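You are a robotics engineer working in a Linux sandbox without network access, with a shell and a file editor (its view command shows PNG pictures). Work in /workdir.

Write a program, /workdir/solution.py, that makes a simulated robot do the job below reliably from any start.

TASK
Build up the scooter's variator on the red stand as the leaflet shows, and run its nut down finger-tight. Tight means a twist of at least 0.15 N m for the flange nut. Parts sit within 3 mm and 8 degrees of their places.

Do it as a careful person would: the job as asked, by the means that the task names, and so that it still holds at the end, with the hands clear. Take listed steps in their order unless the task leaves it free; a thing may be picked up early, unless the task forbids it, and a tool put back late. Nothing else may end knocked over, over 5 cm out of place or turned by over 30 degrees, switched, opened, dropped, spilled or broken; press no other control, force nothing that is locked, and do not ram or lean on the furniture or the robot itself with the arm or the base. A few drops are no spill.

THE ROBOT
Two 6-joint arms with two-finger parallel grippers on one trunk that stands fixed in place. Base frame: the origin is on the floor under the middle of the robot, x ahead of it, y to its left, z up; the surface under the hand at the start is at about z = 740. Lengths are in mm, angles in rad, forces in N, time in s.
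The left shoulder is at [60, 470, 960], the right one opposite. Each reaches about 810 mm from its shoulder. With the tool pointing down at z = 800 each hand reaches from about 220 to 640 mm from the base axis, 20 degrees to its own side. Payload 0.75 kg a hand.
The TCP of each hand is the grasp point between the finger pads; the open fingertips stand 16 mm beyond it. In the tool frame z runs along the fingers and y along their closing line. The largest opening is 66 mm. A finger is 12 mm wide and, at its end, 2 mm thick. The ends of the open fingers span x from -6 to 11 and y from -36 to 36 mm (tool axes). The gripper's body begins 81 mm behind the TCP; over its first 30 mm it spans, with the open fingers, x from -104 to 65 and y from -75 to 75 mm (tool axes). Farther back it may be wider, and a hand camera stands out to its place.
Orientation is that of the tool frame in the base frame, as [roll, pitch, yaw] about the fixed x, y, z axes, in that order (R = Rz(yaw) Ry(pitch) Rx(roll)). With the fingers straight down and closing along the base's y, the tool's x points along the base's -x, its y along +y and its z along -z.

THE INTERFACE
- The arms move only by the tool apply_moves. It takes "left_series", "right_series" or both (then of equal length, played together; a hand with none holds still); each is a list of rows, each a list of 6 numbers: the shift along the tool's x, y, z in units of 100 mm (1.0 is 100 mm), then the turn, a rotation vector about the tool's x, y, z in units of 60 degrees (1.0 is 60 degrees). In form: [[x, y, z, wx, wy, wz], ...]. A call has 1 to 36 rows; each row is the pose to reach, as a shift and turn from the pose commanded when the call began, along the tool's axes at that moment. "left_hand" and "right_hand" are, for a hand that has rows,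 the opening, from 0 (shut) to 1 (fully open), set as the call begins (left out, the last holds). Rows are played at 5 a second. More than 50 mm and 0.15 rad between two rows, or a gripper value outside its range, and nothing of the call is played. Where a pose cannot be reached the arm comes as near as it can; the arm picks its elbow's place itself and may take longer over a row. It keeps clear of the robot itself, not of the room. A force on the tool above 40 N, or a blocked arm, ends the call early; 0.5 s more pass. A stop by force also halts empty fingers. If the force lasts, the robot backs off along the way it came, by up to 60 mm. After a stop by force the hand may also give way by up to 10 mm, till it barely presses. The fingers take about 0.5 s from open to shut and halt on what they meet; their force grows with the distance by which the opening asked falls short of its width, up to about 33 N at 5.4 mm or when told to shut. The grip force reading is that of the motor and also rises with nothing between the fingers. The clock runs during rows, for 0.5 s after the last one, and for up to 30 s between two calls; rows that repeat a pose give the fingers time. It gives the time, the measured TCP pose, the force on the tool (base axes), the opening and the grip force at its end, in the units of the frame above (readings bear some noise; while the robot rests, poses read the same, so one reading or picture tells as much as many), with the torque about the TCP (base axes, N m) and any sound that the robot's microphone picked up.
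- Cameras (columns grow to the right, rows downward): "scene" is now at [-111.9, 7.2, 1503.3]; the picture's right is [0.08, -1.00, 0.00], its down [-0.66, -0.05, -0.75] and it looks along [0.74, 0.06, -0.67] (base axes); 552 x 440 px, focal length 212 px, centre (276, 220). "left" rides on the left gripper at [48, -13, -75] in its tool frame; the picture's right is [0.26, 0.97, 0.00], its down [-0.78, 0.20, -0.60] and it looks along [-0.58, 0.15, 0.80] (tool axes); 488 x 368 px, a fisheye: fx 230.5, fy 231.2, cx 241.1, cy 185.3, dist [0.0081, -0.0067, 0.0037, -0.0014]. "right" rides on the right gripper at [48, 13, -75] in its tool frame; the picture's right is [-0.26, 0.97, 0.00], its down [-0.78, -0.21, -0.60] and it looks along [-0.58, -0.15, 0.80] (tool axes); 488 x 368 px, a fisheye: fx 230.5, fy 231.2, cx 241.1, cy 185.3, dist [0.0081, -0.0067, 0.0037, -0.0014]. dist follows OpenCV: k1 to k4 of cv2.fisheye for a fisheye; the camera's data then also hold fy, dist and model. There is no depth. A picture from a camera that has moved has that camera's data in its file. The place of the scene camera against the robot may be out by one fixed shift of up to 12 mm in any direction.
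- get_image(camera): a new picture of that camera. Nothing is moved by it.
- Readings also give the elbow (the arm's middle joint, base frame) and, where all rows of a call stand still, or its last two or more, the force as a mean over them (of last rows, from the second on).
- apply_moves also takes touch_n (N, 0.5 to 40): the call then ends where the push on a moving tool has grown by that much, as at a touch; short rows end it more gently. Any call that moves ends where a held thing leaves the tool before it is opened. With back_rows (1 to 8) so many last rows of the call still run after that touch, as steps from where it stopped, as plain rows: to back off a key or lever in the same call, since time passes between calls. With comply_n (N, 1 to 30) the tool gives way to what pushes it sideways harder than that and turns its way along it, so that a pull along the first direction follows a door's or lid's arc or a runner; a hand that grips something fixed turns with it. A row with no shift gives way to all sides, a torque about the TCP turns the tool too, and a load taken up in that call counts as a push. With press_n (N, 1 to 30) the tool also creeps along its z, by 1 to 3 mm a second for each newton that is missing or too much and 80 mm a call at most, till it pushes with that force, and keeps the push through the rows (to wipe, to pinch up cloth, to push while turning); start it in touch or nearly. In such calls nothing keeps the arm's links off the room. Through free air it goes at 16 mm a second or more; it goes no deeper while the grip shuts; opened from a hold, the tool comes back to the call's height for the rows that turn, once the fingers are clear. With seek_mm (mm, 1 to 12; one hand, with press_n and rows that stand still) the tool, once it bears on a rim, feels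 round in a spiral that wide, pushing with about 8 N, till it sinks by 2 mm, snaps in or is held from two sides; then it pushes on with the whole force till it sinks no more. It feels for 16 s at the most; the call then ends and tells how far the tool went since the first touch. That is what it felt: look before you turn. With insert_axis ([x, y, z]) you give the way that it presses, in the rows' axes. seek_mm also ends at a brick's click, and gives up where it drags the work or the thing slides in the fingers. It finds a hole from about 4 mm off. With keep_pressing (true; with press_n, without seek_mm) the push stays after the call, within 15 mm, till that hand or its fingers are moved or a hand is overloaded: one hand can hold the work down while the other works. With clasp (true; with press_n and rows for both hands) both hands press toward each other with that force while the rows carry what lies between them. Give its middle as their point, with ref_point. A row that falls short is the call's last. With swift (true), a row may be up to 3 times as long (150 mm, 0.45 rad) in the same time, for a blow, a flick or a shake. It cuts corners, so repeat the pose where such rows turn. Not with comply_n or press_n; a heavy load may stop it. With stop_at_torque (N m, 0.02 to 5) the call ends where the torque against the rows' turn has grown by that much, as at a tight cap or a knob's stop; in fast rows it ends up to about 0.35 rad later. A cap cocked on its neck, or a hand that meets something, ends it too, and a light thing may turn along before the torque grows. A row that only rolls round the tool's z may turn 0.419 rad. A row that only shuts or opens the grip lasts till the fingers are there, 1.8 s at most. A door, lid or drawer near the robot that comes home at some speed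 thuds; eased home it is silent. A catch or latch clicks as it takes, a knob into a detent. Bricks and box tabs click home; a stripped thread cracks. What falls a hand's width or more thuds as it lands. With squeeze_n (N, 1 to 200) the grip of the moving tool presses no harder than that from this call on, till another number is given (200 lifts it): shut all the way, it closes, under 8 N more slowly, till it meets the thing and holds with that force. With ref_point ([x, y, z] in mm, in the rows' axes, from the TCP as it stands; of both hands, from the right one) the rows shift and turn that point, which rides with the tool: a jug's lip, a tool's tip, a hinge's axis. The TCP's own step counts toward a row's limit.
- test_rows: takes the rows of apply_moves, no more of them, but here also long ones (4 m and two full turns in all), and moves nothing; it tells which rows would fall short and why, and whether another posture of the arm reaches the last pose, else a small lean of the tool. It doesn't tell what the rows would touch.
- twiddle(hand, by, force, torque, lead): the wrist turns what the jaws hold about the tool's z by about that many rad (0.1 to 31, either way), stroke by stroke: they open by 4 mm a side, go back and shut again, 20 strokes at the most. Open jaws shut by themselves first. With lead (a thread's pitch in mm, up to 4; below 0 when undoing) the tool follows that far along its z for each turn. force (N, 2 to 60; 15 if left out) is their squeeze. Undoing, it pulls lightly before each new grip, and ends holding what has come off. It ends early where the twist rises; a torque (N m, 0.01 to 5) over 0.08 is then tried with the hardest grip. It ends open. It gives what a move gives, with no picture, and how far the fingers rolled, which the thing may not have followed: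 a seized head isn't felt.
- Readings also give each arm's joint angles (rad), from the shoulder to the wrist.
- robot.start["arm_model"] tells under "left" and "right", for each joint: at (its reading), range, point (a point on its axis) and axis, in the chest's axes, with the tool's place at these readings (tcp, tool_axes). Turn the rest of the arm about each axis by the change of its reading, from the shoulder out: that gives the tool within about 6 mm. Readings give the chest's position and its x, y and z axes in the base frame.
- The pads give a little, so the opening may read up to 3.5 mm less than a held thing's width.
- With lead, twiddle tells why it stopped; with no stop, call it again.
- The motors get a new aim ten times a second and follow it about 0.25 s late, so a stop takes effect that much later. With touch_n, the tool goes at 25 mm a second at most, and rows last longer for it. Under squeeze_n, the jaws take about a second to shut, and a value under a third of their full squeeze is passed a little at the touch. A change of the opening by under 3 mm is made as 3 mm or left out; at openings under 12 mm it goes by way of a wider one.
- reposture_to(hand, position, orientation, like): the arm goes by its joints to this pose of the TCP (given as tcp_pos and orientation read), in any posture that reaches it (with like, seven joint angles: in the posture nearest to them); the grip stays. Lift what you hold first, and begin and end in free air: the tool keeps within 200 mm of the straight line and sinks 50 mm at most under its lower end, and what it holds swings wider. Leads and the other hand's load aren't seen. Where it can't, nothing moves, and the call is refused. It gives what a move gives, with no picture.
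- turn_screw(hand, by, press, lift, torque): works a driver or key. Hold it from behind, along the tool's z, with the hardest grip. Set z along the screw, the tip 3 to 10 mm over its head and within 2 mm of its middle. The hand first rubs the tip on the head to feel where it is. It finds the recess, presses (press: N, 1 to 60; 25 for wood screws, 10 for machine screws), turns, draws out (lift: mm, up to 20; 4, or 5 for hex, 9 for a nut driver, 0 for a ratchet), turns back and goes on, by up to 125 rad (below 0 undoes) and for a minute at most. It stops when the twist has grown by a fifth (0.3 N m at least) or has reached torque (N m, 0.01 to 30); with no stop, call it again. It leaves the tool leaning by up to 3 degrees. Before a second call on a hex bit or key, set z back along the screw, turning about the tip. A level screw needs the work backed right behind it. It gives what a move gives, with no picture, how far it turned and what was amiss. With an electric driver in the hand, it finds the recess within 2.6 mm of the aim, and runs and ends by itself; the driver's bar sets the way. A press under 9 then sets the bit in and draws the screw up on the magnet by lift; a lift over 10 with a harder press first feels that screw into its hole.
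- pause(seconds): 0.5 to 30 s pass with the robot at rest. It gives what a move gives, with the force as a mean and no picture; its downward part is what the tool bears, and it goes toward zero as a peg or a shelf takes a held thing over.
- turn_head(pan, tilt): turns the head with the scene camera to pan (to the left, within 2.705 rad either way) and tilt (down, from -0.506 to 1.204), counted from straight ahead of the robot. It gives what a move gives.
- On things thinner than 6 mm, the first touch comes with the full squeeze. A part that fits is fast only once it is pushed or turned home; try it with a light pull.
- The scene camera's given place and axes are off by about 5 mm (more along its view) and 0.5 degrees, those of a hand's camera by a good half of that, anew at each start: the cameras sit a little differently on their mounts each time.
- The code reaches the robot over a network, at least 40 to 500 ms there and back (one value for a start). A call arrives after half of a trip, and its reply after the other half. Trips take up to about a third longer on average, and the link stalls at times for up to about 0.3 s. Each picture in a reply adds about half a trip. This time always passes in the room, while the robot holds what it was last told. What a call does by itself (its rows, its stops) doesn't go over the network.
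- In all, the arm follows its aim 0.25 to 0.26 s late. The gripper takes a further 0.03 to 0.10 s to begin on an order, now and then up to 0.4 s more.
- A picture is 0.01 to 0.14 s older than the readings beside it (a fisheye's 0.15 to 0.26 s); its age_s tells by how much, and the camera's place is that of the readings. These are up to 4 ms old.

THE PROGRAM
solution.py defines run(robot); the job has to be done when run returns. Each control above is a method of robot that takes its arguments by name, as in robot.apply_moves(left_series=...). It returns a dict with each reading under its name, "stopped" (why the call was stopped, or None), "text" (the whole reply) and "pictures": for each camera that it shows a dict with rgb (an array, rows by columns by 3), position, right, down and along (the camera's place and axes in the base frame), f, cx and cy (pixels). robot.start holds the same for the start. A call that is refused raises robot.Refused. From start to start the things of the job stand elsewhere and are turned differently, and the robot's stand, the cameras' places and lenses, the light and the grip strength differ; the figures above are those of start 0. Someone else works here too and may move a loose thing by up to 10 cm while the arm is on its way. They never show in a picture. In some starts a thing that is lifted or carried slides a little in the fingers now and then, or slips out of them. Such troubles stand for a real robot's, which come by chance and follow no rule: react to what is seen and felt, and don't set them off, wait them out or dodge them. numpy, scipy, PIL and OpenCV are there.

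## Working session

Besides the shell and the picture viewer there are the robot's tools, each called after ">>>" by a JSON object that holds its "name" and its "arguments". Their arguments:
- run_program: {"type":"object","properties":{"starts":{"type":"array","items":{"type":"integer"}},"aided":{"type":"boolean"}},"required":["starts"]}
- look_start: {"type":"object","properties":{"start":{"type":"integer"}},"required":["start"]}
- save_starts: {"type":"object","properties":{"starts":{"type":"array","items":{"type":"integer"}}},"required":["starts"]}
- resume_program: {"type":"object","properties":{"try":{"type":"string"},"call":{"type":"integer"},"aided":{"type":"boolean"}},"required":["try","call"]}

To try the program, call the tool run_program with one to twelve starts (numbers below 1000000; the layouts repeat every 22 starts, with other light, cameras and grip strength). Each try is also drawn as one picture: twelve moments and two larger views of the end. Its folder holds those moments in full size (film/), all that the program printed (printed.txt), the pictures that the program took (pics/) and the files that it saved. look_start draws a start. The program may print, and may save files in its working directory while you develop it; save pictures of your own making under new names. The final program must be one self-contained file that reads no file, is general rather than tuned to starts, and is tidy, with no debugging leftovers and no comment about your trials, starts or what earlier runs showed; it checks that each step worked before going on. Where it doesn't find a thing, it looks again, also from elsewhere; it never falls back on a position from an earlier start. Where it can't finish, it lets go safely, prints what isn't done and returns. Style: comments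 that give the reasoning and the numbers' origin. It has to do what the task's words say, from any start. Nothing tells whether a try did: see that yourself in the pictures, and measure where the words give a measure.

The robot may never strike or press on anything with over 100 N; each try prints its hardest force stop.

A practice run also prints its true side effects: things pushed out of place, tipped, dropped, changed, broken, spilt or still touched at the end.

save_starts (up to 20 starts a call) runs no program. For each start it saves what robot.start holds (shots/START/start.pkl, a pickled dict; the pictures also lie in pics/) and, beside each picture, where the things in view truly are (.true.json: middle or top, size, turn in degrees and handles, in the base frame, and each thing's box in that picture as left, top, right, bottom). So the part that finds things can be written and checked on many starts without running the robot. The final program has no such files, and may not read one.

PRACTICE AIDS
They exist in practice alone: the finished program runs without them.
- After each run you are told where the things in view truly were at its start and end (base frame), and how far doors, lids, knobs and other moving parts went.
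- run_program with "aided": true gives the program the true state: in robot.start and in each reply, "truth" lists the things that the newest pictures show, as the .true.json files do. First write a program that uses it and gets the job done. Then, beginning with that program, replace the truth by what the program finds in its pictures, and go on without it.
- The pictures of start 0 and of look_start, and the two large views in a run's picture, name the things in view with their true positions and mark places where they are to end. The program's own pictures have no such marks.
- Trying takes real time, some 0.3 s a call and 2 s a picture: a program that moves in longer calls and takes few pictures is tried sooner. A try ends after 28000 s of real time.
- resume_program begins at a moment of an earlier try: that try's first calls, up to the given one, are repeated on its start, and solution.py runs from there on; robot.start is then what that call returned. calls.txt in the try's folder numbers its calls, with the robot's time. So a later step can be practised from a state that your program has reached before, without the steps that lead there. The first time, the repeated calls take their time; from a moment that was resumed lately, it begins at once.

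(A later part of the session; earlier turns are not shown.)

```bash
cd /workdir && cat src/k_steps.py
```

```text
STEPS = {"boss": 1, "roller": 6, "plate": 1, "slide": 3, "nut": 1}  # as on the leaflet
COVERS = {"plate": "roller", "slide": "plate", "nut": "slide"}  # what each step builds upon
# The least score of a fit that shows a part in its seat; the bare pulley's edges give up to 0.35.
SURE = {"boss": 0.42, "roller": 0.34, "plate": 0.52, "slide": 0.34}
# Where a part is tried in turn (tool x and y, mm). The camera judges x worst, along its view.
SEARCH = (0, 0), (0, 0), (1.8, 0), (-1.8, 0), (0, 1.6), (0, -1.6), (3.5, 0), (-3.5, 0)
SKIRT = STAND.points[np.linalg.norm(STAND.points[:, :2], axis=1) > 61][::3]  # foot and rim


class Fitter(Worker):
    """Builds the variator."""

    goal = None  # the place chosen for the stand
    checked = None  # the kind of part last seen to be all in place

    # ------------------------------------------------------------ bringing the stand near

    def track_of(self, start, goal):
        """The points that the stand's skirt passes on the straight way between two places."""
        ways = np.linspace(start, goal, 14) - self.bench.stand[:2, 3]
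        return np.concatenate([carry(shift(*way) @ self.bench.stand, SKIRT) for way in ways])

    def board_room(self, start, goal):
        gaps = ndimage.distance_transform_edt(self.bench.heights == TABLE) * CELL
        cells = np.round((self.track_of(start, goal)[:, :2] - GRID[0, 0]) / CELL).astype(int).clip(0)
        return np.percentile(gaps[cells[:, 0], cells[:, 1]], 0.3)

    def working_place(self):
        """Where both arms reach all round the stud with the hand upright, clear of the boards.

        The slides go in farthest out and have to be upright, so their side is favoured.
        """
        side = np.sign(sum(part.p[1] for part in self.candidates("slide")))
        places = [np.array([x, y], float) for x in (335, 345, 355, 365) for y in range(-30, 31, 6)]
        return min(places, key=lambda p: abs(p[0] - 338) / 10 + abs(p[1] - 18 * side) / 5
                   - min(self.board_room(p, p), 10))

    def next_stop(self):
        """The working place, or a place beside it where a board's corner bars the straight way."""
        here = self.bench.stand[:2, 3]
        if here[0] < self.goal[0] + 25:
            return self.goal
        return min((self.goal + (0, aside) for aside in range(-96, 97, 8)),
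                   key=lambda p: abs(p[1] - self.goal[1]) - 10 * min(self.board_room(here, p), 15))

    def stud_grasp(self, goal):
        """An arm and a grasp low on the stud that hold for the whole way to goal."""
        here, solids = self.bench.stand, self.bench.solids()
        move = shift(*(goal - here[:2, 3]) * 1.15)
        best = np.inf, None, None
        for cost, arm, grasp in self.planner.picks(here, grasps("stand")):
            T = here @ grasp.T
            # Pulled across the pads the round stud creeps out, so a pad's face should push it.
            across = norm(np.cross(T[:3, 1], unit(move[:3, 3])))
            cost += posture_cost(arm, move @ T, 30) + 100 * across ** 2
            if cost < best[0]:
                cost += room_cost(self.bench.clearance(T, 28, solids) - 1)
                best = min(best, (cost, arm, T), key=lambda option: option[0])
        return best[1:]

    def drag(self, goal):
        arm, T = self.stud_grasp(goal)
        if arm is None:
            raise Trouble("the stand is out of reach")
        print("drag", arm.hand, goal, "lean %.0f" % lean(T))  #D
        G = inv(self.bench.stand) @ T
        self.travel(arm, T @ shift(z=-55), 28)
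        seen = self.sight(arm.look(), 2 * DEG)
        if seen is None:
            return
        T = seen @ G
        for back in 25, 0:
            arm.glide(T @ shift(z=-back), spacing=6)
            arm.settle(T @ shift(z=-back), 1.5)
        arm.grip(0)
        start, way = arm.tool, np.r_[goal - seen[:2, 3], 0]
        # The stand takes some 13 N to slide. The arm gives under that, most of all round its
        # shoulder, so the aim runs ahead by a lead that is corrected after each leg.
        outward = unit((start[:3, 3] - SHOULDER[arm.hand]) * [1, 1, 0])
        lead, last = 22 * unit(way) - 14 * (unit(way) @ outward) * outward + 2 * UP, start
        for gone in [*np.arange(15, norm(way) - 10, 35), norm(way)]:
            if not 7 < arm.width < 14:
                break
            aim = pose(gone * unit(way) + lead) @ start
            arm.follow(arm.line(aim, last, spacing=6), free=False)
            behind = (gone * unit(way) - (arm.tool - start)[:3, 3]) * [1, 1, 0]
            print("  drag behind", behind, arm.reply[arm.hand + "_wrist_force"], D6(gap(arm.tool, start)))  #D
            if arm.reply["stopped"] or norm(behind) > 22:  # something is in the way
                break
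            lead, last = lead + 0.7 * behind, aim
        arm.command_known = False  # anchoring the command anew takes the strain off the arm
        self.bench.stand = pose((arm.tool - start)[:3, 3] * [1, 1, 0]) @ self.bench.stand
        self.let_go(arm, 30, 60)

    def seek_stand(self, view):
        """The best fit of a stand that may have gone some way and turned."""
        known, screens = self.bench.stand, self.fitted_solids()
        fit = sight_stand(view, known, screens, 10 * DEG)
        if fit.agree > 0.75:
            return fit
        fits = [sight_stand(view, known @ rz(a * DEG), screens, 10 * DEG)
                for a in (-32, -16, 16, 32)]
        anew = discover_stand(Colours(view))
        if anew:
            T = max((anew.T @ rz(k * PI / 3) for k in range(6)), key=lambda T:
                    likeness(view, MARKS, [T], 0.8)[0] - 0.15 * norm(gap(T, known)[3:]))
            fits.append(sight_stand(view, T, screens, 2 * DEG))
        return max([fit] + fits, key=lambda fit: fit.agree)

    def relocate_stand(self):
        """Find the stand again after it has moved. False if it does not show."""
        self.stay += 1
        for distance in 175, 260, 330:
            for arm in sorted(self.arms, key=lambda arm: norm((arm.tool - self.bench.stand)[:3, 3])):
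                view = self.view_of(arm, carry(self.bench.stand, 45 * UP), distance, off=8)
                if view is None:
                    continue
                fit = self.seek_stand(view)
                known, self.bench.stand = self.bench.stand, fit.T
                if fit.agree > 0.55 and self.sight(view) is not None:
                    self.recalibrate()
                    return True
                self.bench.stand = known
        return False

    def bring_stand_near(self):
        """No hand reaches down upright over the stand where it is put, so slide it nearer."""
        if self.goal is None:
            self.goal = self.working_place()
        for _ in range(8):
            # Once parts are in, a little creeping under the pushes is let pass.
            if self.bench.from_stud(np.r_[self.goal, 0]) < (25 if self.bench.fitted else 11):
                return
            stop = self.next_stop()
            track = self.track_of(self.bench.stand[:2, 3], stop)
            blocking = [part for part in self.bench.parts
                        if part.failures < 3 and self.bench.from_stud(part.p) > RIM
                        and part.solid[0].distance(carry(inv(part.T), track)).min() < 10]
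            print("goal", self.goal, stop, "blocking", [(p.kind, p.p.round()) for p in blocking])  #D
            for part in blocking:
                self.clear_away(part, [self.goal, stop])
            if not blocking:
                self.drag(stop)
                if not self.relocate_stand():
                    raise Trouble("the red stand was lost from sight")
        raise Trouble("the stand could not be brought within reach")

    # ------------------------------------------------------------ looking at the work

    def stand_in(self, view):
        """The stand's pose as a hand close over it sees it; what is hidden is taken as known."""
        bench, behind = self.bench, copy.copy(view)
        behind.screens = view.screens + self.fitted_solids()
        prior = spread((2, 2, 1), (0.3, 0.3, 0.6))
        fit = fit_edges([behind], STAND, bench.stand, prior, (5, 4, 3, 2, 2))
        if fit.agree < 0.7:
            found = sweep(behind, STAND, bench.stand, 2.5 * DEG)[0]
            starts = [pose(view.on_level(view.pixel(found[:3, 3]), TABLE), bench.stand[:3, :3])]
            starts += [pose(aside) @ bench.stand for aside in ring(3.5, 0, 6)]
            other = max((fit_edges([behind], STAND, T, spread((3, 3, 1), (0.3, 0.3, 2)))
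                         for T in starts), key=lambda fit: fit.agree)
            fit = other if other.agree > fit.agree + 0.1 else fit
        print("  stand in", view.index, view.arm.hand, "%.2f" % fit.agree, fit.count, D6(gap(fit.T, bench.stand)))  #D
        dev_mark(view, "stand", fit.T)  #D
        if fit.agree < 0.4 and fit.count > 40:
            raise Trouble("the stand is no longer where it was")
        # The stand creeps when it is pushed. The first 1.5 mm may as well be the arm's own error.
        d = gap(fit.T, bench.stand) * [1, 1, 0, 0, 0, 1]
        crept = 1 - 1.5 / max(norm(d[:2]), 1.5) if fit.agree > 0.7 else 0
        bench.stand = nudge(bench.stand, d * max(0.5 * min(fit.count / 400, 1), crept))
        return fit.T

    def work_picture(self, view):
        """A picture of the stand, placed by the stand itself so that the arm's errors drop out."""
        seen = self.stand_in(view)
        view, move = copy.copy(view), self.bench.stand @ inv(seen)
        view.T, view.screens = move @ view.T, [(shape, move @ T) for shape, T in view.screens]
        return Colours(view), self.bench.stand

    def measure(self, kind, seat, pictures):
        """The fit of a part at its seat, and its pose in the stand's frame."""
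        others = [(STAND, np.eye(4))] + [(SHAPES[other], T) for other, T in self.bench.fitted
                                         if T is not seat]
        placed = []
        for colours, stand in pictures:
            placed.append(colours.among([]))
            view = placed[-1].view
            view.T = inv(stand) @ view.T
            view.screens = [(shape, inv(stand) @ T) for shape, T in view.screens] + others
        fits = []
        # A wide search may catch on the edges beside a part, so it has to be clearly better.
        for prior, spans, doubt in ((spread(1.2, 4), (3, 3, 2, 2), 0),
                                    (spread(2.5, 6), (6, 5, 4, 3, 3, 2, 2), 0.03)):
            fit = fit_edges([colours.view for colours in placed], SHAPES[kind], seat, prior, spans)
            each = [refit(colours, kind, fit.T, spread(0.5, 1), (2, 2)) for colours in placed]
            fit.score = np.average([one.score for one in each],
                                   weights=[one.count + 1 for one in each]) - doubt
            fits.append(fit)
        fit = max(fits, key=lambda fit: fit.score)
        for colours, one in zip(placed, each):  #D
            dev_mark(colours.view, kind, fit.T, "seat %.2f" % one.score)  #D
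        return fit

    def sits_well(self, kind, seat, fit):
        """The task allows 3 mm and 8 degrees; the plate must also leave room for the slides."""
        off = gap(inv(seat) @ fit.T, np.eye(4))
        angles = off[3:5] if kind in ("boss", "roller", "nut") else off[3:]
        print("  seat", kind, "%.2f %.2f %d" % (fit.score, fit.agree, fit.count), P6(fit.T), D6(off))  #D
        return (fit.score > SURE[kind] and np.abs(off[:3]).max() < 2.8
                and norm(angles) < (2 if kind == "plate" else 6.5) * DEG)

    def inspect(self, arm, kind, seats):
        """Check some seats from two sides, or from four when in doubt. True if all is well.

        A part that does not sit well is listed as loose again, so that it is built in anew.
        """
        bench, pictures = self.bench, []
        middle = np.mean([seat[:3, 3] for seat in seats], 0)
        for tilt, swings in (22, (-55, 45)), (0, (-130, 110)):  # slanting views tell the height
            for swing in swings:
                view = self.view_of(arm, carry(bench.stand, middle), 145, lean=tilt, swing=swing, off=8)
                if view is not None:
                    pictures.append(self.work_picture(view))
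            fits = [(seat, self.measure(kind, seat, pictures)) for seat in seats if pictures]
            wrong = [(seat, fit) for seat, fit in fits if not self.sits_well(kind, seat, fit)]
            if not wrong:
                self.checked = kind if len(seats) == STEPS[kind] else None
                return True
        self.checked = None
        for seat, fit in wrong:
            print(f"a {kind} does not sit well")
            bench.fitted = [item for item in bench.fitted if item[1] is not seat]
            if fit.score > SURE[kind]:
                bench.parts.append(Part(COLOUR[kind], bench.stand @ fit.T, kind))
        note_small_parts([colours for colours, _ in pictures], bench)
        return False

    # ------------------------------------------------------------ building in

    def aim(self, arm, kind, grasp, seat):
        """The tool's pose with the held part in its seat, from one picture of both."""
        place = self.stand_in(self.check_hold(arm, kind, grasp)) @ seat
        T = place @ grasp.T
        if kind == "nut" and lean(T) < 8:  # the wrist turns it, so the hand has to be upright
            T = pose(place[:3, 3]) @ upright(-T[:3, 2]) @ pose(-place[:3, 3]) @ T
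        if arm.joints(T, -0.05) is None or lean(T) > LEAN[kind] + 8:
            raise Trouble(f"the {kind} has turned in the fingers")
        return T

    def height(self, arm, T):
        return (arm.tool - T)[2, 3]

    def check_down(self, arm, kind, T, mm):
        print("  down", D6(gap(arm.tool, T)), arm.reply[arm.hand + "_wrist_force"])  #D
        if abs(self.height(arm, T)) > mm:
            raise Trouble(f"the {kind} does not come to rest at the height of its seat")

    def feel_in(self, arm, kind, grasp, seat, top, coax=None):
        """Lower a part into the opening that it meets at this height over its seat.

        Where it lands on the rim, it is lifted, measured again and tried a little aside.
        Returns the tool's pose with the part in its seat.
        """
        for aside in [(x, y) for x, y in SEARCH if kind != "roller" or x == 0]:
            T = self.aim(arm, kind, grasp, seat) @ shift(*aside)
            sunk = top - 4.5
            if kind == "roller":  # the fingertips, too thick for the channel, stop on its walls
                sunk = max(5.2, TABLE + WALLS - carry(T, TIPS)[:, 2].min() + 2)
            arm.glide(shift(z=top + 4) @ T, spacing=3)
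            arm.settle(shift(z=top + 4) @ T, 0.9)
            over = gap(arm.tool, T)  #D
            arm.glide(shift(z=sunk - 3.5) @ T, spacing=2.5, free=False)
            print("  feel", aside, "over", D6(over), "then", D6(gap(arm.tool, T)), "top %.1f" % top, arm.reply[arm.hand + "_wrist_force"])  #D
            if coax and self.height(arm, T) > sunk - 1.5:
                coax()
                print("  coaxed", (arm.tool - T)[:3, 3])  #D
            if self.height(arm, T) < sunk:
                return T
            arm.glide(shift(z=top + 10) @ T)
        raise Trouble(f"the {kind} does not go in")

    def thread_on(self, arm, kind, grasp, seat, coax=None):
        top = STUD_TOP + foot(SHAPES[kind], seat) - seat[2, 3]
        return self.feel_in(arm, kind, grasp, seat, top, coax)

    def fit_boss(self, arm, grasp, seat):
        T = self.thread_on(arm, "boss", grasp, seat)
        # The fingertips stay over the pulley's hub (40 mm high); the boss slides the rest.
        tips = carry(T, TIPS)[:, 2].mean() - TABLE
        arm.glide(shift(z=max(44 - tips, 3)) @ T, spacing=5, free=False)
        self.check_down(arm, "boss", T, 20)

    def fit_roller(self, arm, grasp, seat):
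        # Its underside meets the top of the channel's walls 7 mm over the seat.
        self.feel_in(arm, "roller", grasp, seat, 7)

    def fit_plate(self, arm, grasp, seat):
        T = self.thread_on(arm, "plate", grasp, seat)
        arm.glide(shift(z=10) @ T, spacing=4, free=False)
        # More of the stand shows from here, to turn the notches onto the ribs by.
        T = self.aim(arm, "plate", grasp, seat)
        arm.glide(shift(z=5) @ T, spacing=3, free=False)
        arm.glide(T, spacing=3, free=False)
        self.check_down(arm, "plate", T, 8)

    def fit_slide(self, arm, grasp, seat):
        # Its lower end meets the top of the rib 9 mm over the seat.
        T = self.feel_in(arm, "slide", grasp, seat, 9, lambda: arm.press(6, 6))
        arm.press(10, 10)
        self.check_down(arm, "slide", T, 9)  # the pads slip on by up to 5 mm once it is home

    def fit_nut(self, arm, grasp, seat):
        def twirl():
            """Turned to and fro under a light push, the nut finds the stud's plain tip."""
            first = -1.4 * np.sign(arm.read[5])
            for angle in first, -first:
                arm.roll(angle, 0.1, press_n=4, stop_at_torque=0.2)

        self.thread_on(arm, "nut", grasp, seat, twirl)
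        arm.roll(2 * PI, 0.1, press_n=4, stop_at_torque=0.2)

    def build_in(self, kind):
        arm, grasp = self.fetch(kind)
        seat = self.planner.seating(arm, kind, grasp, self.bench.solids())[1]
        self.travel(arm, shift(z=ENTRY[kind]) @ self.bench.stand @ seat @ grasp.T)
        getattr(self, "fit_" + kind)(arm, grasp, seat)
        self.bench.fitted.append((kind, seat))
        if kind == "nut":
            return
        arm.held = None
        arm.grip(grasp.width + (5 if kind == "roller" else 8))
        arm.withdraw(shift(z=40) @ arm.tool @ shift(z=-10))
        self.inspect(arm, kind, [seat])

    # ------------------------------------------------------------ running the nut down

    def nut_in(self, arm, height):
        """The nut's pose as the open hand round it sees it, and its height: the old, if unclear."""
        view = arm.look()
        stand, colours = self.stand_in(view), Colours(view)
        flats = heading((inv(stand) @ view.tool)[:, 0])
        fit = max((refit(colours, "nut", stand @ shift(z=z) @ rz(flats + angle * DEG),
                         spread((0.4, 0.4, 3), (1, 1, 10)))
                   for z in range(73, 86, 3) for angle in (-20, 0, 20)), key=lambda fit: fit.score)
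        T = inv(stand) @ fit.T
        print("  nut %.2f" % fit.score, P6(T))  #D
        dev_mark(view, "nut", fit.T)  #D
        height = T[2, 3] if fit.score > 0.5 else height
        return pose(carry(stand, height * UP)) @ rz(heading(fit.T[:, 0])), height

    def grip_nut(self, arm, nut, aside):
        """Shut the fingers on two flats, their tips 1.5 mm over the flange, the wrist wound back."""
        holds = [nut @ rz(k * PI / 3) @ DOWN @ shift(-aside, 0, -13.2) for k in range(6)]
        holds = [T for T in holds if arm.joints(T, 0.05) is not None]
        if not holds:
            raise Trouble("the nut is out of reach")
        T = min(holds, key=lambda T: arm.joints(T)[5])
        arm.follow([arm.joints(T)])
        arm.settle(T)
        arm.grip(0)
        if arm.width < 14:  # the bare stud is 12 mm thick
            self.bench.fitted.pop()
            raise Trouble("the nut is not on the stud")

    def run_nut_down(self):
        """Stroke by stroke of the wrist, 1.25 mm a turn, till it has twice stopped on the twist."""
        top = self.bench.stand @ shift(z=95)
        arm = min(self.arms, key=lambda arm: norm((arm.tool - top)[:3, 3]))
        arm.held, stops, stopped, height = None, 0, False, 80
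        if norm((arm.tool - top)[:2, 3]) > 8:
            for above in 25, 0:
                self.travel(arm, shift(z=above) @ pose(top[:3, 3]) @ DOWN, 44)
        for _ in range(20):
            arm.grip(34)
            nut, height = self.nut_in(arm, height)
            # The nut's middle is 79 mm up where the thread takes it, and 72 mm on the hub.
            stops += stopped and height < 75.5
            if stops == 2:
                return self.let_go(arm, 40, 70)
            if stopped:  # a slow short stroke asks for more; past 0.5 rad the pads would jump
                self.grip_nut(arm, nut, 2)
                arm.roll(0.4, 0.02, stop_at_torque=0.28)
            else:
                self.grip_nut(arm, nut, 0)
                arm.roll(2 * PI, 0.1, stop_at_torque=0.18, **{"press_n": 4} if height > 78.5 else {})
            stopped = "torque" in (arm.reply["stopped"] or "")
            print("  stroke", "q5 %.2f" % arm.read[5], "w %.1f" % arm.width, arm.reply[arm.hand + "_torque"], stopped)  #D
            if stopped and height > 77:  # it binds far from home: ease it, never force it
                arm.roll(-1.5, 0.1)
                stopped = False
        raise Trouble("the nut does not get tight")

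    # ------------------------------------------------------------ the whole job

    def rise(self):
        """Lift the hands straight out of whatever they are at."""
        for arm in self.arms:
            if not arm.held and arm.width < 30:
                arm.grip(arm.width + 6)
            arm.withdraw(arm.at(self.raised(arm, arm.q, TABLE + 150)))

    def circle_stand(self):
        """Pictures of the stand from all round."""
        views = [self.view_of(arm, carry(self.bench.stand, 30 * UP), 200, swing=swing, off=12)
                 for arm in self.arms for swing in (-60, 60)]
        return [view for view in views if view]

    def recover(self):
        """After a mishap nothing is taken as known: empty the hands and look at all again."""
        self.checked = None
        self.rise()
        if not self.relocate_stand():
            print("the red stand does not show clearly; something may be lying on it")
        for arm in self.arms:
            if arm.held:
                self.lay(arm)
        close = self.circle_stand()
        self.take_stock(self.sweep_bench(), close)

    def left(self):
        return [kind for kind, count in STEPS.items() if len(self.bench.seats(kind)) < count]

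    def take_a_step(self):
        """Build in the next part, unless something else has to come first."""
        bench, kind = self.bench, self.left()[0]
        for part in bench.parts:
            if part.colour == "grey" and bench.at_stand(part) and part.failures < 3:
                return self.clear_away(part, [])
        # Each part was checked as it went in, but a later one may have jogged it.
        below = COVERS.get(kind, self.checked)
        if below != self.checked:
            return self.inspect(self.nearer_arm(bench.stand[:3, 3]), below, bench.seats(below))
        self.bring_stand_near()
        self.build_in(kind)
        dev_save(self, "%s%d" % (kind, len(bench.seats(kind)))) if kind != "nut" else None  #D

    def assemble(self):
        upset = False
        for _ in range(60):
            self.mind_the_time()
            try:
                if upset:
                    self.recover()
                upset = False
                if not self.left():
                    return self.run_nut_down()
                self.take_a_step()
            except TimeoutError:
                raise
            except Exception as trouble:
                print(trouble)
                isinstance(trouble, Trouble) or __import__("traceback").print_exc()  #D
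                upset = True
        raise Trouble("too much has gone wrong")

    def stand_back(self):
        self.rise()
        for arm in self.arms:
            if arm.held:
                self.lay(arm)
            self.park(arm)


def run(robot):
    robot = Counter(robot)  #D
    fitter = Fitter(robot)
    try:
        fitter.get_to_know()
        dev_save(fitter, "survey")  #D
        fitter.assemble()
        print("the variator is built and its nut is tight")
    except Exception as error:
        __import__("traceback").print_exc()  #D
        print(f"stopping: {error}")
        print("not done: " + ", ".join(fitter.left() + ["tightening the nut"]))
    try:
        fitter.stand_back()
    except Exception as error:
        print(f"the hands could not be drawn back: {error}")
    dev_dump()  #D
```

```bash
cd /workdir && cat replay.py t52.py dev.py devhook.py brief.py build.py; ls runs/032_start148 runs/032_start148/pics | head -30
```

```text
exec(open('/workdir/dev.py').read())
class FakeArm:
    def __init__(s,hand): s.hand=hand; s.mat=None; s.side=1 if hand=='left' else -1
    at=Arm.at
def load(run,name='views.pkl',final=True):
    D=pickle.load(open(f'/workdir/runs/{run}/{name}','rb'))
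    arms={h:FakeArm(h) for h in HANDS}; V=[]
    _VIEWS.clear()
    for d in D:
        a=arms[d['hand']]; a.offset=d['offset'].copy(); a.flange=d.get('flange',np.zeros(2)); a.mount=d['mount']; a.told_mount=d['told']; a.width=d['width']
        a.held=(SHAPES[d['held'][0]],d['held'][1]) if d['held'] else None
        v=HandView(d['pic'],a,d['read']); v.marks=d['marks']; v.T0=d['T']; v.truth=d.get('truth'); v.call=d.get('call'); V.append(v)
    return arms,V
def show_masks(c):
    im=(c.view.rgb*0.5).astype(np.uint8)
    for k,col in ('yellow',(255,255,0)),('green',(0,255,0)),('grey',(255,255,255)),('red',(255,0,0)): im[c.masks[k]]=col
    return im
def marks(v,scale=2,box=None,gain=1.0):
    return overlay(v,[((STAND if k=='stand' else SHAPES[k]),v.T@T) for k,T,_ in v.marks],scale,box,gain)
def gallery(V,idx=None,r=55,scale=3,cols=6,out='/tmp/m.png',plain=False,gain=1.0,skip=('stand',)):
    ims=[];lab=[]
    for v in V:
        if idx is not None and v.index not in idx: continue
        m=[x for x in v.marks if x[0] not in skip]
        if not m: continue
        c=v.pixel((v.T@m[0][1])[:3,3])
        if plain: ims.append(overlay(v,[],scale,(c,r),gain)); lab.append(v.index)
        ims.append(marks(v,scale,(c,r),gain)); lab.append('%d %s'%(v.index,m[0][2]))
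    if out: save(ims,cols=cols,labels=lab,out=out)
    return ims,lab
exec(open('/workdir/replay.py').read())
arms,V=load('032_start148')
idx=[v.index for v in V if any(k=='roller' for k,_,_ in v.marks)]
print(idx)
ims,lab=gallery(V,idx[:54],r=40,scale=2.5,cols=9,plain=False,out=None)
save(ims,9,labels=lab)
import glob,pickle,json,sys,time
for f in sorted(glob.glob('/workdir/src/*.py')): exec(compile(open(f).read(),f,'exec'))
exec(open('/workdir/devhook.py').read())
np.set_printoptions(suppress=True,linewidth=200,precision=2)
def camT(p):
    u,_,v=np.linalg.svd(np.c_[p['right'],p['down'],p['along']]); return pose(p['position'],u@v)
def overlay(view,items,scale=2,box=None,gain=1.0):
    im=cv2.resize(np.clip(view.rgb*gain,0,255).astype(np.uint8),None,fx=scale,fy=scale,interpolation=cv2.INTER_CUBIC)
    for k,(shape,T) in enumerate(items):
        pts,_=view.edges(shape,T)
        for uv in (view.pixel(carry(T,pts))+0.5)*scale-0.5:
            cv2.circle(im,(int(uv[0]*16),int(uv[1]*16)),10,[(255,0,255),(255,0,0),(0,0,255),(0,255,255)][k%4],-1,cv2.LINE_AA,4)
    if box is not None:
        c,r=box; c=(np.array(c)*scale).astype(int); r=int(r*scale)
        im=cv2.copyMakeBorder(im,2*r,2*r,2*r,2*r,0); c=np.clip(c,-r,[im.shape[1]-3*r-2*r+r,im.shape[0]-3*r-2*r+r])+2*r; im=im[c[1]-r:c[1]+r,c[0]-r:c[0]+r]
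    return im
def save(ims,cols=2,out='/tmp/m.png',rot=True,labels=None):
    H=max(i.shape[0] for i in ims);W=max(i.shape[1] for i in ims)
    rows=(len(ims)+cols-1)//cols; M=np.zeros((rows*H,cols*W,3),np.uint8)
    for k,i in enumerate(ims):
        i=np.ascontiguousarray(i[::-1,::-1] if rot else i)
        if labels is not None: cv2.putText(i,str(labels[k]),(3,12),0,0.42,(255,255,255),1,cv2.LINE_AA)
        M[k//cols*H:k//cols*H+i.shape[0],k%cols*W:k%cols*W+i.shape[1]]=i
    cv2.imwrite(out,M[...,::-1])
def refine(make,params,obs,free,spans=(4,3,2,2,1.5),prior=None,psig=2.0):
    """obs: list of [views, T]; params dict -> jointly refined with the poses. make(params, spacing-frozen)"""
    names=list(free); p0=dict(params)
    prior=spread(20,10) if prior is None else prior
    T0=[o[1].copy() for o in obs]
    for span in spans:
        sh=make(params); alt=[]
        for n in names:
            for eps in (0.01,-0.01):
                q=dict(params); q[n]+=eps; s2=make(q)
                if len(s2.points)==len(sh.points): break
            alt.append((s2,eps))
        N=len(names)+6*len(obs); Js=[];rs=[];ws=[]
        for k,(views,T) in enumerate(obs):
          for v in views:
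            eye=carry(inv(T),v.eye); allp,allt=sh.edges(eye); pts,tan=v.edges(sh,T)
            if len(pts)==0: continue
            idx=np.argmin(np.linalg.norm(allp[None]-pts[:,None],axis=2)+np.linalg.norm(allt[None]-tan[:,None],axis=2),1)
            w=carry(T,pts); uv,nr=v.across(w,tan@T[:3,:3].T); off,cl=v.find_edges(uv,nr,span)
            push=np.stack([((v.pixel(w+0.1*e)-uv)*nr).sum(1)/0.1 for e in np.eye(3)],1)
            J=np.zeros((len(pts),N)); J[:,len(names)+6*k:len(names)+6*k+6]=np.c_[push,np.cross(w-T[:3,3],push)]
            for j,(s2,eps) in enumerate(alt):
                e2=s2.edges(eye)[0]
                if len(e2)==len(allp): J[:,j]=(((e2[idx]-pts)/eps@T[:3,:3].T)*push).sum(1)
            Js.append(J);rs.append(off);ws.append(cl)
        J,r,cl=map(np.concatenate,(Js,rs,ws)); P=np.zeros((N,N)); g=np.zeros(N)
        for j,n in enumerate(names): P[j,j]=psig**-2; g[j]=p0[n]-params[n]
        for k,o in enumerate(obs): s=slice(len(names)+6*k,len(names)+6*k+6); P[s,s]=prior[k] if isinstance(prior,list) else prior; g[s]=gap(T0[k],o[1])
        d=np.zeros(N)
        for _ in range(5):
            w=cl/(1+((r-J@d)/(0.2*span+0.1))**2)**2/0.49; H=J.T@(J*w[:,None])+P; d=np.linalg.solve(H,J.T@(w*r)+P@g)
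        params=dict(params)
        for j,n in enumerate(names): params[n]+=d[j]
        for k,o in enumerate(obs): o[1]=nudge(o[1],d[len(names)+6*k:len(names)+6*k+6])
    sd=np.sqrt(np.diag(np.linalg.inv(H)))
    print(', '.join('%s=%.2f(%.2f)'%(n,params[n],sd[j]) for j,n in enumerate(names)),'agree %.2f'%((cl*(abs(r-J@d)<0.8)).mean()))
    return params
import pickle as _pk, os as _os
np.set_printoptions(suppress=True, linewidth=200, precision=1)
_VIEWS=[]; _LAGS=[]; _LAST={}
def dev_view(v):
    v.index=len(_VIEWS); v.truth=_LAST.get('truth'); v.call=_LAST.get('n'); v.marks=[]
    r=copy.copy(v); r.rgb=r.grains=r.screens=r.fingers=None; r.picture=dict(v.picture,rgb=np.asarray(v.picture['rgb'],np.uint8)); _VIEWS.append(r)
def dev_dump(job=None,name='views.pkl'):
    out=[]
    for v in _VIEWS:
        held=None
        if v.held: held=([k for k,s in SHAPES.items() if s is v.held[0]][0],v.held[1])
        out.append(dict(pic=v.picture,hand=v.arm.hand,read=v.read,width=v.width,held=held,T=v.T,tool=v.tool,marks=getattr(v,'marks',[]),offset=v.arm.offset,flange=v.arm.flange,mount=v.arm.mount,told=v.arm.told_mount,truth=v.truth,call=v.call))
    _pk.dump(out,open(name,'wb')); _pk.dump(_LAGS,open('lags.pkl','wb'))
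def dev_mark(v,kind,T,label=''):
    v.marks.append((kind,inv(v.T)@T,label))
def P6(T):
    return '[%.1f %.1f %.1f | z %.2f %.2f %.2f yaw %.1f]'%(*T[:3,3],*T[:3,2],heading(T[:,0])/DEG)
def D6(d):
    return '(%.1f %.1f %.1f | %.1f %.1f %.1f)'%(*d[:3],*(d[3:]/DEG))
class Counter:
    def __init__(s,r,n=0): s.__dict__.update(r=r,n=n)
    def __getattr__(s,k):
        a=getattr(s.r,k)
        if k in('start','Refused') or not callable(a): return a
        def f(*x,**y):
            s.__dict__['n']+=1
            r=a(*x,**y); _LAST.update(truth=r.get('truth'),n=s.n)
            return r
        return f
def _shape_state(s): return s.__dict__
def dev_save(w,name,**extra):
    st=dict(n=w.robot.n,goal=w.goal,stay=w.stay,sweeps=w.sweeps,extra=extra,
      arms=[{k:v for k,v in a.__dict__.items() if k not in('robot','reply','held')} for a in w.arms],
      bench={k:v for k,v in w.bench.__dict__.items() if k not in('parts','fixtures')},
      parts=[dict(p.__dict__) for p in w.bench.parts],fixtures=[(s.__dict__,T) for s,T in w.bench.fixtures],
      sightings=[dict(s.__dict__,arm=s.arm.hand) for s in w.sightings])
    _pk.dump(st,open(name+'.ck','wb')); print('CHECKPOINT',name,'call',w.robot.n,'cpu %.0f'%__import__('time').process_time())
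def _make(cls,d):
    o=cls.__new__(cls); o.__dict__.update(d); return o
def dev_load(cls,robot,path):
    st=_pk.load(open(path,'rb')); w=cls.__new__(cls); w.robot=robot=Counter(robot,st['n']); w.stay=st['stay']; w.sweeps=st.get('sweeps',1); w.carried=None
    w.arms=[_make(Arm,dict(d,robot=robot,held=None)) for d in st['arms']]
    for a in w.arms:
        if a.hand+'_tcp_pos' in robot.start: a.note(robot.start)
    w.bench=_make(Bench,st['bench']); w.bench.parts=[_make(Part,d) for d in st['parts']]; w.bench.fixtures=[(_make(Shape,d),T) for d,T in st['fixtures']]
    w.sightings=[_make(Sighting,dict(d,arm=w.arms[HANDS.index(d['arm'])])) for d in st['sightings']]
    w.planner=Planner(w.bench,w.arms); w.goal=st.get("goal"); w.extra=st['extra']
    return w
PATIENCE=2300
import sys,re
# the lines of a run that tell of anything out of the ordinary
for run in sys.argv[1:]:
    L=open('/workdir/runs/%s/printed.txt'%run).read().splitlines(); print('=====',run,len(L))
    plans=[]
    for i,l in enumerate(L):
        s=l.strip(); show=False
        if s.startswith('plan'):
            m=s.split(); plans.append(m[1][0]+m[3]+('R' if 'rough' in s else '')); continue
        if s.startswith('stand in'):
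            m=s.split(); show=float(m[4])<0.68 and i>25 or (i>45 and max(abs(float(x.strip('()'))) for x in m[6:8])>4)
        elif s.startswith('pre-grasp'): m=s.split(); show=float(m[2])<0.4 or max(abs(float(x.strip('()'))) for x in m[3:6])>3.5
        elif s.startswith('hold'): m=s.split(); show=float(m[4])<0.3 or max(abs(float(x.strip('()'))) for x in m[7:10])>4.5 or max(abs(float(x.strip('()'))) for x in m[11:14])>8
        elif s.startswith('feel'): show=not s.startswith('feel (0, 0)')
        elif s.startswith('seat'): m=s.split(); show=float(m[2])<0.45 or max(abs(float(x.strip('()'))) for x in m[-7:-4])>2.5
        elif s.startswith('examine'): show=float(re.search(r"'(\d\.\d+)'",s).group(1))<0.4
        elif s.startswith('calibrated'): show=float(s.split('rms')[1].split()[0])>1.6
        elif s.startswith('drag behind'): show=max(abs(float(x)) for x in re.search(r'\[(.*?)\]',s).group(1).split())>11
        elif s.startswith('arrived'): show=max(abs(float(x.strip('()'))) for x in s.split()[1:4])>16
        elif re.match(r'(at grasp|press|laid|down|coaxed|nut \d|stroke|CHECKPOINT|left fingers|right fingers|discover|marks|leaflet|plate \[|boss \[|\[\()',s): show=False
        elif 'torque grew' in s: show=False
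        else: show=True
        if show: print(i,s[:170])
    print('plans',' '.join(plans))
import sys,glob,re
args=sys.argv[1:]; final='--final' in args
text=''.join(open(f).read() for f in sorted(glob.glob('/workdir/src/*.py')))
if final:
    text=''.join(l for l in text.splitlines(True) if not l.rstrip().endswith('#D'))
else:
    text+='\n\n'+open('/workdir/devhook.py').read()
    for f in args: text+='\n\n'+open(f).read()
open('/workdir/solution.py','w').write(text)
compile(text,'solution.py','exec')
runs/032_start148:
boss1.ck
calls.txt
film
film.png
lags.pkl
pics
printed.txt
roller1.ck
roller2.ck
roller3.ck
roller4.ck
solution.py
survey.ck
views.pkl

runs/032_start148/pics:
000_left.json
000_left.png
000_right.json
000_right.png
000_scene.json
000_scene.png
004_left.json
004_left.png
006_left.json
006_left.png
009_left.json
009_left.png
011_left.json
```

```bash
cd /workdir && sed -n 60,140p runs/032_start148/printed.txt | cut -c1-200
```

```text
  hold 30 w 13.9 0.72 0.77 62 (0.6 -0.3 -1.4 | -0.1 1.3 -0.2)
  stand in 30 left 0.81 473 (-0.0 0.7 1.0 | 0.2 -0.1 -0.0)
  feel (0, 0) over (-0.3 -0.3 10.2 | 0.2 0.1 -0.1) then (-0.1 -0.7 3.8 | 0.0 0.1 -0.0) top 7.0 [1.3, -0.7, 8.5]
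  stand in 31 left 0.80 802 (0.7 0.1 0.4 | 0.2 0.1 -0.1)
  stand in 32 left 0.75 748 (-0.6 -0.8 -0.0 | 0.3 -0.1 0.1)
  seat roller 0.59 0.77 176 [28.6 -17.0 41.4 | z 0.47 0.88 -0.09 yaw 151.8] (0.4 0.4 -0.4 | 4.9 1.8 -0.0)
CHECKPOINT roller1 call 102 cpu 40
  examine 33 [('roller', '0.64', '[496.0 283.9 759.6 | z 0.60 -0.80 -0.02 yaw -61.7]'), ('roller', '0.43', '[496.0 283.4 759.6 | z -0.81 -0.59 0.04 yaw 27.7]')]
plan roller cost 14 ('left', 15, 'lean 1', 27, True, '')
  pre-grasp 34 0.59 (0.1 -2.3 0.8 | 0.8 0.6 2.0)
  at grasp (0.4 0.3 1.0 | -0.2 0.0 0.2)
  hold 35 w 13.9 0.64 0.68 55 (-1.2 0.1 0.7 | 0.4 5.8 0.2)
  hold 36 w 13.9 0.66 0.73 57 (0.4 -0.0 -0.4 | -0.1 -0.0 -0.0)
  stand in 36 left 0.74 407 (-1.0 -0.4 1.1 | 0.2 -0.1 -0.1)
  feel (0, 0) over (0.3 0.8 10.6 | 0.2 0.2 -0.0) then (0.7 -0.4 2.7 | 0.1 0.1 0.1) top 7.0 [1.2, -0.7, 5.9]
  stand in 37 left 0.86 596 (1.6 0.8 0.2 | 0.3 -0.1 0.1)
  stand in 38 left 0.73 788 (-0.3 -0.4 0.2 | 0.2 -0.0 0.0)
  seat roller 0.65 0.76 164 [28.7 16.3 41.3 | z -0.50 0.87 0.01 yaw -150.5] (0.6 0.5 -0.3 | -0.5 -0.5 0.0)
CHECKPOINT roller2 call 123 cpu 42
  examine 39 [('nut', '0.74', '[538.9 -263.9 756.9 | z -0.03 0.02 1.00 yaw 30.2]'), ('nut', '0.53', '[539.2 -263.9 756.4 | z -0.02 0.02 1.00 yaw 2.9]')]
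  examine 40 [('roller', '0.67', '[546.5 -340.6 758.8 | z -0.16 -0.99 0.01 yaw 80.9]'), ('roller', '0.46', '[550.1 -339.6 750.5 | z -0.16 -0.99 0.00 yaw 84.6]')]
  examine 41 [('roller', '0.66', '[545.9 -341.0 759.5 | z -0.20 -0.98 0.05 yaw 78.4]'), ('roller', '0.48', '[548.3 -339.7 755.0 | z -0.12 -0.99 -0.04 yaw -96.3]')]
plan roller cost 13 ('right', 15, 'lean 3', 27, True, '')
  pre-grasp 42 0.66 (0.7 -0.4 -0.0 | -2.1 0.3 3.2)
  at grasp (0.4 1.0 -0.3 | 0.1 0.1 -0.2)
  hold 43 w 13.9 0.67 0.71 56 (0.7 0.2 -2.0 | 0.0 -0.0 0.3)
  hold 44 w 13.9 0.62 0.70 66 (0.2 -0.4 -1.2 | 0.4 0.3 0.1)
  stand in 44 right 0.69 471 (0.2 -0.3 -0.7 | -0.1 -0.0 -0.1)
  feel (0, 0) over (-0.4 0.5 10.4 | -0.3 0.1 0.2) then (0.5 0.3 6.0 | 0.0 -0.1 -0.0) top 7.0 [1.4, 4.1, 3.8]
  stand in 45 right 0.74 692 (0.0 -0.1 -1.2 | -0.3 0.1 -0.1)
  stand in 46 right 0.79 773 (-0.2 -0.3 -0.7 | -0.2 -0.1 -0.0)
  seat roller 0.57 0.64 175 [-0.4 33.9 41.7 | z -1.00 0.02 0.06 yaw -91.1] (-0.2 0.7 0.4 | -3.7 -1.1 0.0)
CHECKPOINT roller3 call 148 cpu 47
  examine 47 [('roller', '0.62', '[586.3 153.8 759.7 | z 0.90 -0.44 -0.00 yaw -101.6]'), ('roller', '0.35', '[588.2 154.3 758.8 | z -0.60 -0.80 -0.02 yaw -115.8]')]
plan roller cost 75 ('left', 20, 'lean 10', 32, False, '')
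  pre-grasp 48 0.86 (-1.2 0.2 0.6 | 0.3 0.5 -5.2)
  at grasp (0.4 0.4 0.0 | -0.1 0.0 0.1)
  hold 49 w 18.7 0.87 0.89 74 (0.3 -0.0 -0.3 | 0.0 0.1 0.1)
  hold 50 w 18.7 0.76 0.79 74 (0.3 -0.1 -0.1 | -0.0 0.9 -0.1)
   press 2 (-0.1 -0.2 -0.9 | -0.1 -0.2 -0.2) [0.6, 0.4, 7.1]
  laid [334.2 269.6 750.7 | z 0.98 0.18 0.00 yaw 100.1] foot 740.7 lean 11
  examine 52 [('roller', '0.64', '[638.5 -344.2 761.3 | z -0.11 0.99 0.07 yaw -102.1]'), ('roller', '0.34', '[643.7 -343.8 750.0 | z -0.96 -0.09 0.27 yaw -19.9]')]
  examine 53 [('roller', '0.74', '[638.5 -345.0 761.3 | z 0.03 -1.00 0.08 yaw 88.1]'), ('roller', '0.32', '[639.5 -339.8 753.0 | z 0.06 -1.00 -0.03 yaw -87.1]')]
plan roller cost 20 ('right', 15, 'lean 16', 27, True, '')
  pre-grasp 54 0.65 (-0.4 -0.3 0.4 | -0.7 -0.0 -0.8)
  at grasp (0.6 1.0 0.1 | 0.1 -0.1 0.2)
  hold 55 w 13.9 0.73 0.78 50 (-1.4 -0.5 2.6 | 0.0 0.0 -0.2)
  hold 56 w 13.9 0.68 0.72 55 (0.8 -0.3 -1.5 | -0.0 0.1 -0.1)
  stand in 56 right 0.81 429 (-0.1 -0.3 -0.7 | -0.2 -0.1 0.0)
  feel (0, 0) over (0.5 -0.2 11.6 | 0.1 -0.2 -0.0) then (0.3 0.2 5.9 | 0.1 -0.2 -0.1) top 7.0 [-1.3, -1.6, 10.4]
  hold 57 w 13.9 0.71 0.76 59 (0.8 0.8 -1.8 | -0.3 -0.2 -0.1)
  stand in 57 right 0.82 392 (0.2 -0.0 -0.6 | -0.2 -0.1 0.0)
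  feel (0, 0) over (0.3 0.3 12.3 | 0.2 -0.2 0.1) then (0.9 1.3 5.5 | 0.6 -0.2 -0.0) top 7.0 [-2.6, -4.5, 5.6]
  hold 58 w 13.9 0.74 0.78 55 (-0.0 0.0 -0.1 | -0.0 0.6 0.1)
  stand in 58 right 0.81 377 (-0.3 -0.7 -0.3 | -0.3 -0.0 0.0)
  feel (0, 1.6) over (-0.5 -0.2 10.0 | -0.1 0.2 -0.2) then (-0.4 -0.4 7.5 | -0.1 0.2 0.0) top 7.0 [-1.2, -1.8, 12.4]
  hold 59 w 13.9 0.75 0.80 57 (0.2 0.1 -0.4 | -0.3 0.8 0.1)
  stand in 59 right 0.81 383 (-0.0 0.3 -0.5 | -0.1 -0.1 -0.0)
  feel (0, -1.6) over (-0.4 -0.2 12.1 | 0.0 0.2 0.3) then (0.6 -0.1 4.0 | 0.1 -0.1 -0.0) top 7.0 [2.4, 3.5, 3.2]
  stand in 60 right 0.83 489 (-0.1 0.2 -1.0 | -0.3 0.0 -0.1)
  stand in 61 right 0.81 793 (-0.0 0.0 -0.5 | -0.3 0.0 -0.0)
  seat roller 0.63 0.71 171 [-28.8 17.2 41.2 | z -0.51 -0.86 0.03 yaw -31.3] (0.1 0.3 -0.5 | -1.6 -1.3 0.1)
CHECKPOINT roller4 call 208 cpu 52
  examine 62 [('roller', '0.81', '[647.1 -296.3 761.0 | z -0.95 -0.32 -0.00 yaw -134.3]'), ('roller', '0.45', '[647.4 -295.9 760.5 | z -0.44 0.85 0.29 yaw -59.9]')]
  examine 63 [('roller', '0.74', '[647.1 -296.4 761.0 | z -0.95 -0.31 -0.02 yaw -165.4]'), ('roller', '0.37', '[647.3 -296.0 760.9 | z -0.42 0.86 0.28 yaw -60.6]')]
plan roller cost 74 ('right', 20, 'lean 11', 32, False, '')
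  pre-grasp 64 0.80 (-0.5 -0.0 1.0 | -0.4 1.1 0.5)
  at grasp (0.2 -0.0 0.5 | -0.2 -0.1 -0.1)
  hold 65 w 18.7 0.85 0.92 67 (0.1 -0.1 0.2 | -0.2 -2.0 -0.6)
  hold 66 w 18.7 0.88 0.96 67 (0.1 0.0 0.1 | -0.0 0.2 -0.1)
   press 2 (0.4 -0.9 -2.9 | -0.0 -0.0 -0.0) [2.2, 3.2, 9.2]
  laid [319.9 -300.1 750.2 | z 0.00 -1.00 0.00 yaw 0.2] foot 740.2 lean 8
no roller is in sight
  stand in 68 right 0.79 647 (0.0 0.0 -0.0 | 0.0 -0.0 -0.0)
calibrated [-1.4  0.  -0.   3.  -1.8 -2.2  1.3 -1.  -2.  -0.1 -0.3  4.7  0.6 -2.8  1.  -0.9] rms 0.89 13
[('plate', [427.0, -203.0, 755.0]), ('green', [439.0, 109.0, 757.0]), ('green', [555.0, 213.0, 757.0]), ('green', [518.0, 223.0, 757.0]), ('nut', [539.0, -264.0, 757.0]), ('yellow', [338.0, 266.0, 748
no roller is in sight
  stand in 87 left 0.80 642 (-0.0 -0.0 -0.0 | -0.0 0.0 -0.0)
calibrated [-1.4  0.  -0.   2.9 -1.8 -2.2  1.2 -1.1 -2.  -0.1 -0.3  4.7  0.6 -2.8  1.  -0.9] rms 0.87 14
[('plate', [427.0, -203.0, 755.0]), ('green', [439.0, 109.0, 757.0]), ('green', [555.0, 213.0, 757.0]), ('green', [518.0, 223.0, 757.0]), ('nut', [539.0, -264.0, 757.0]), ('yellow', [320.0, -299.0, 74
no roller is in sight
```

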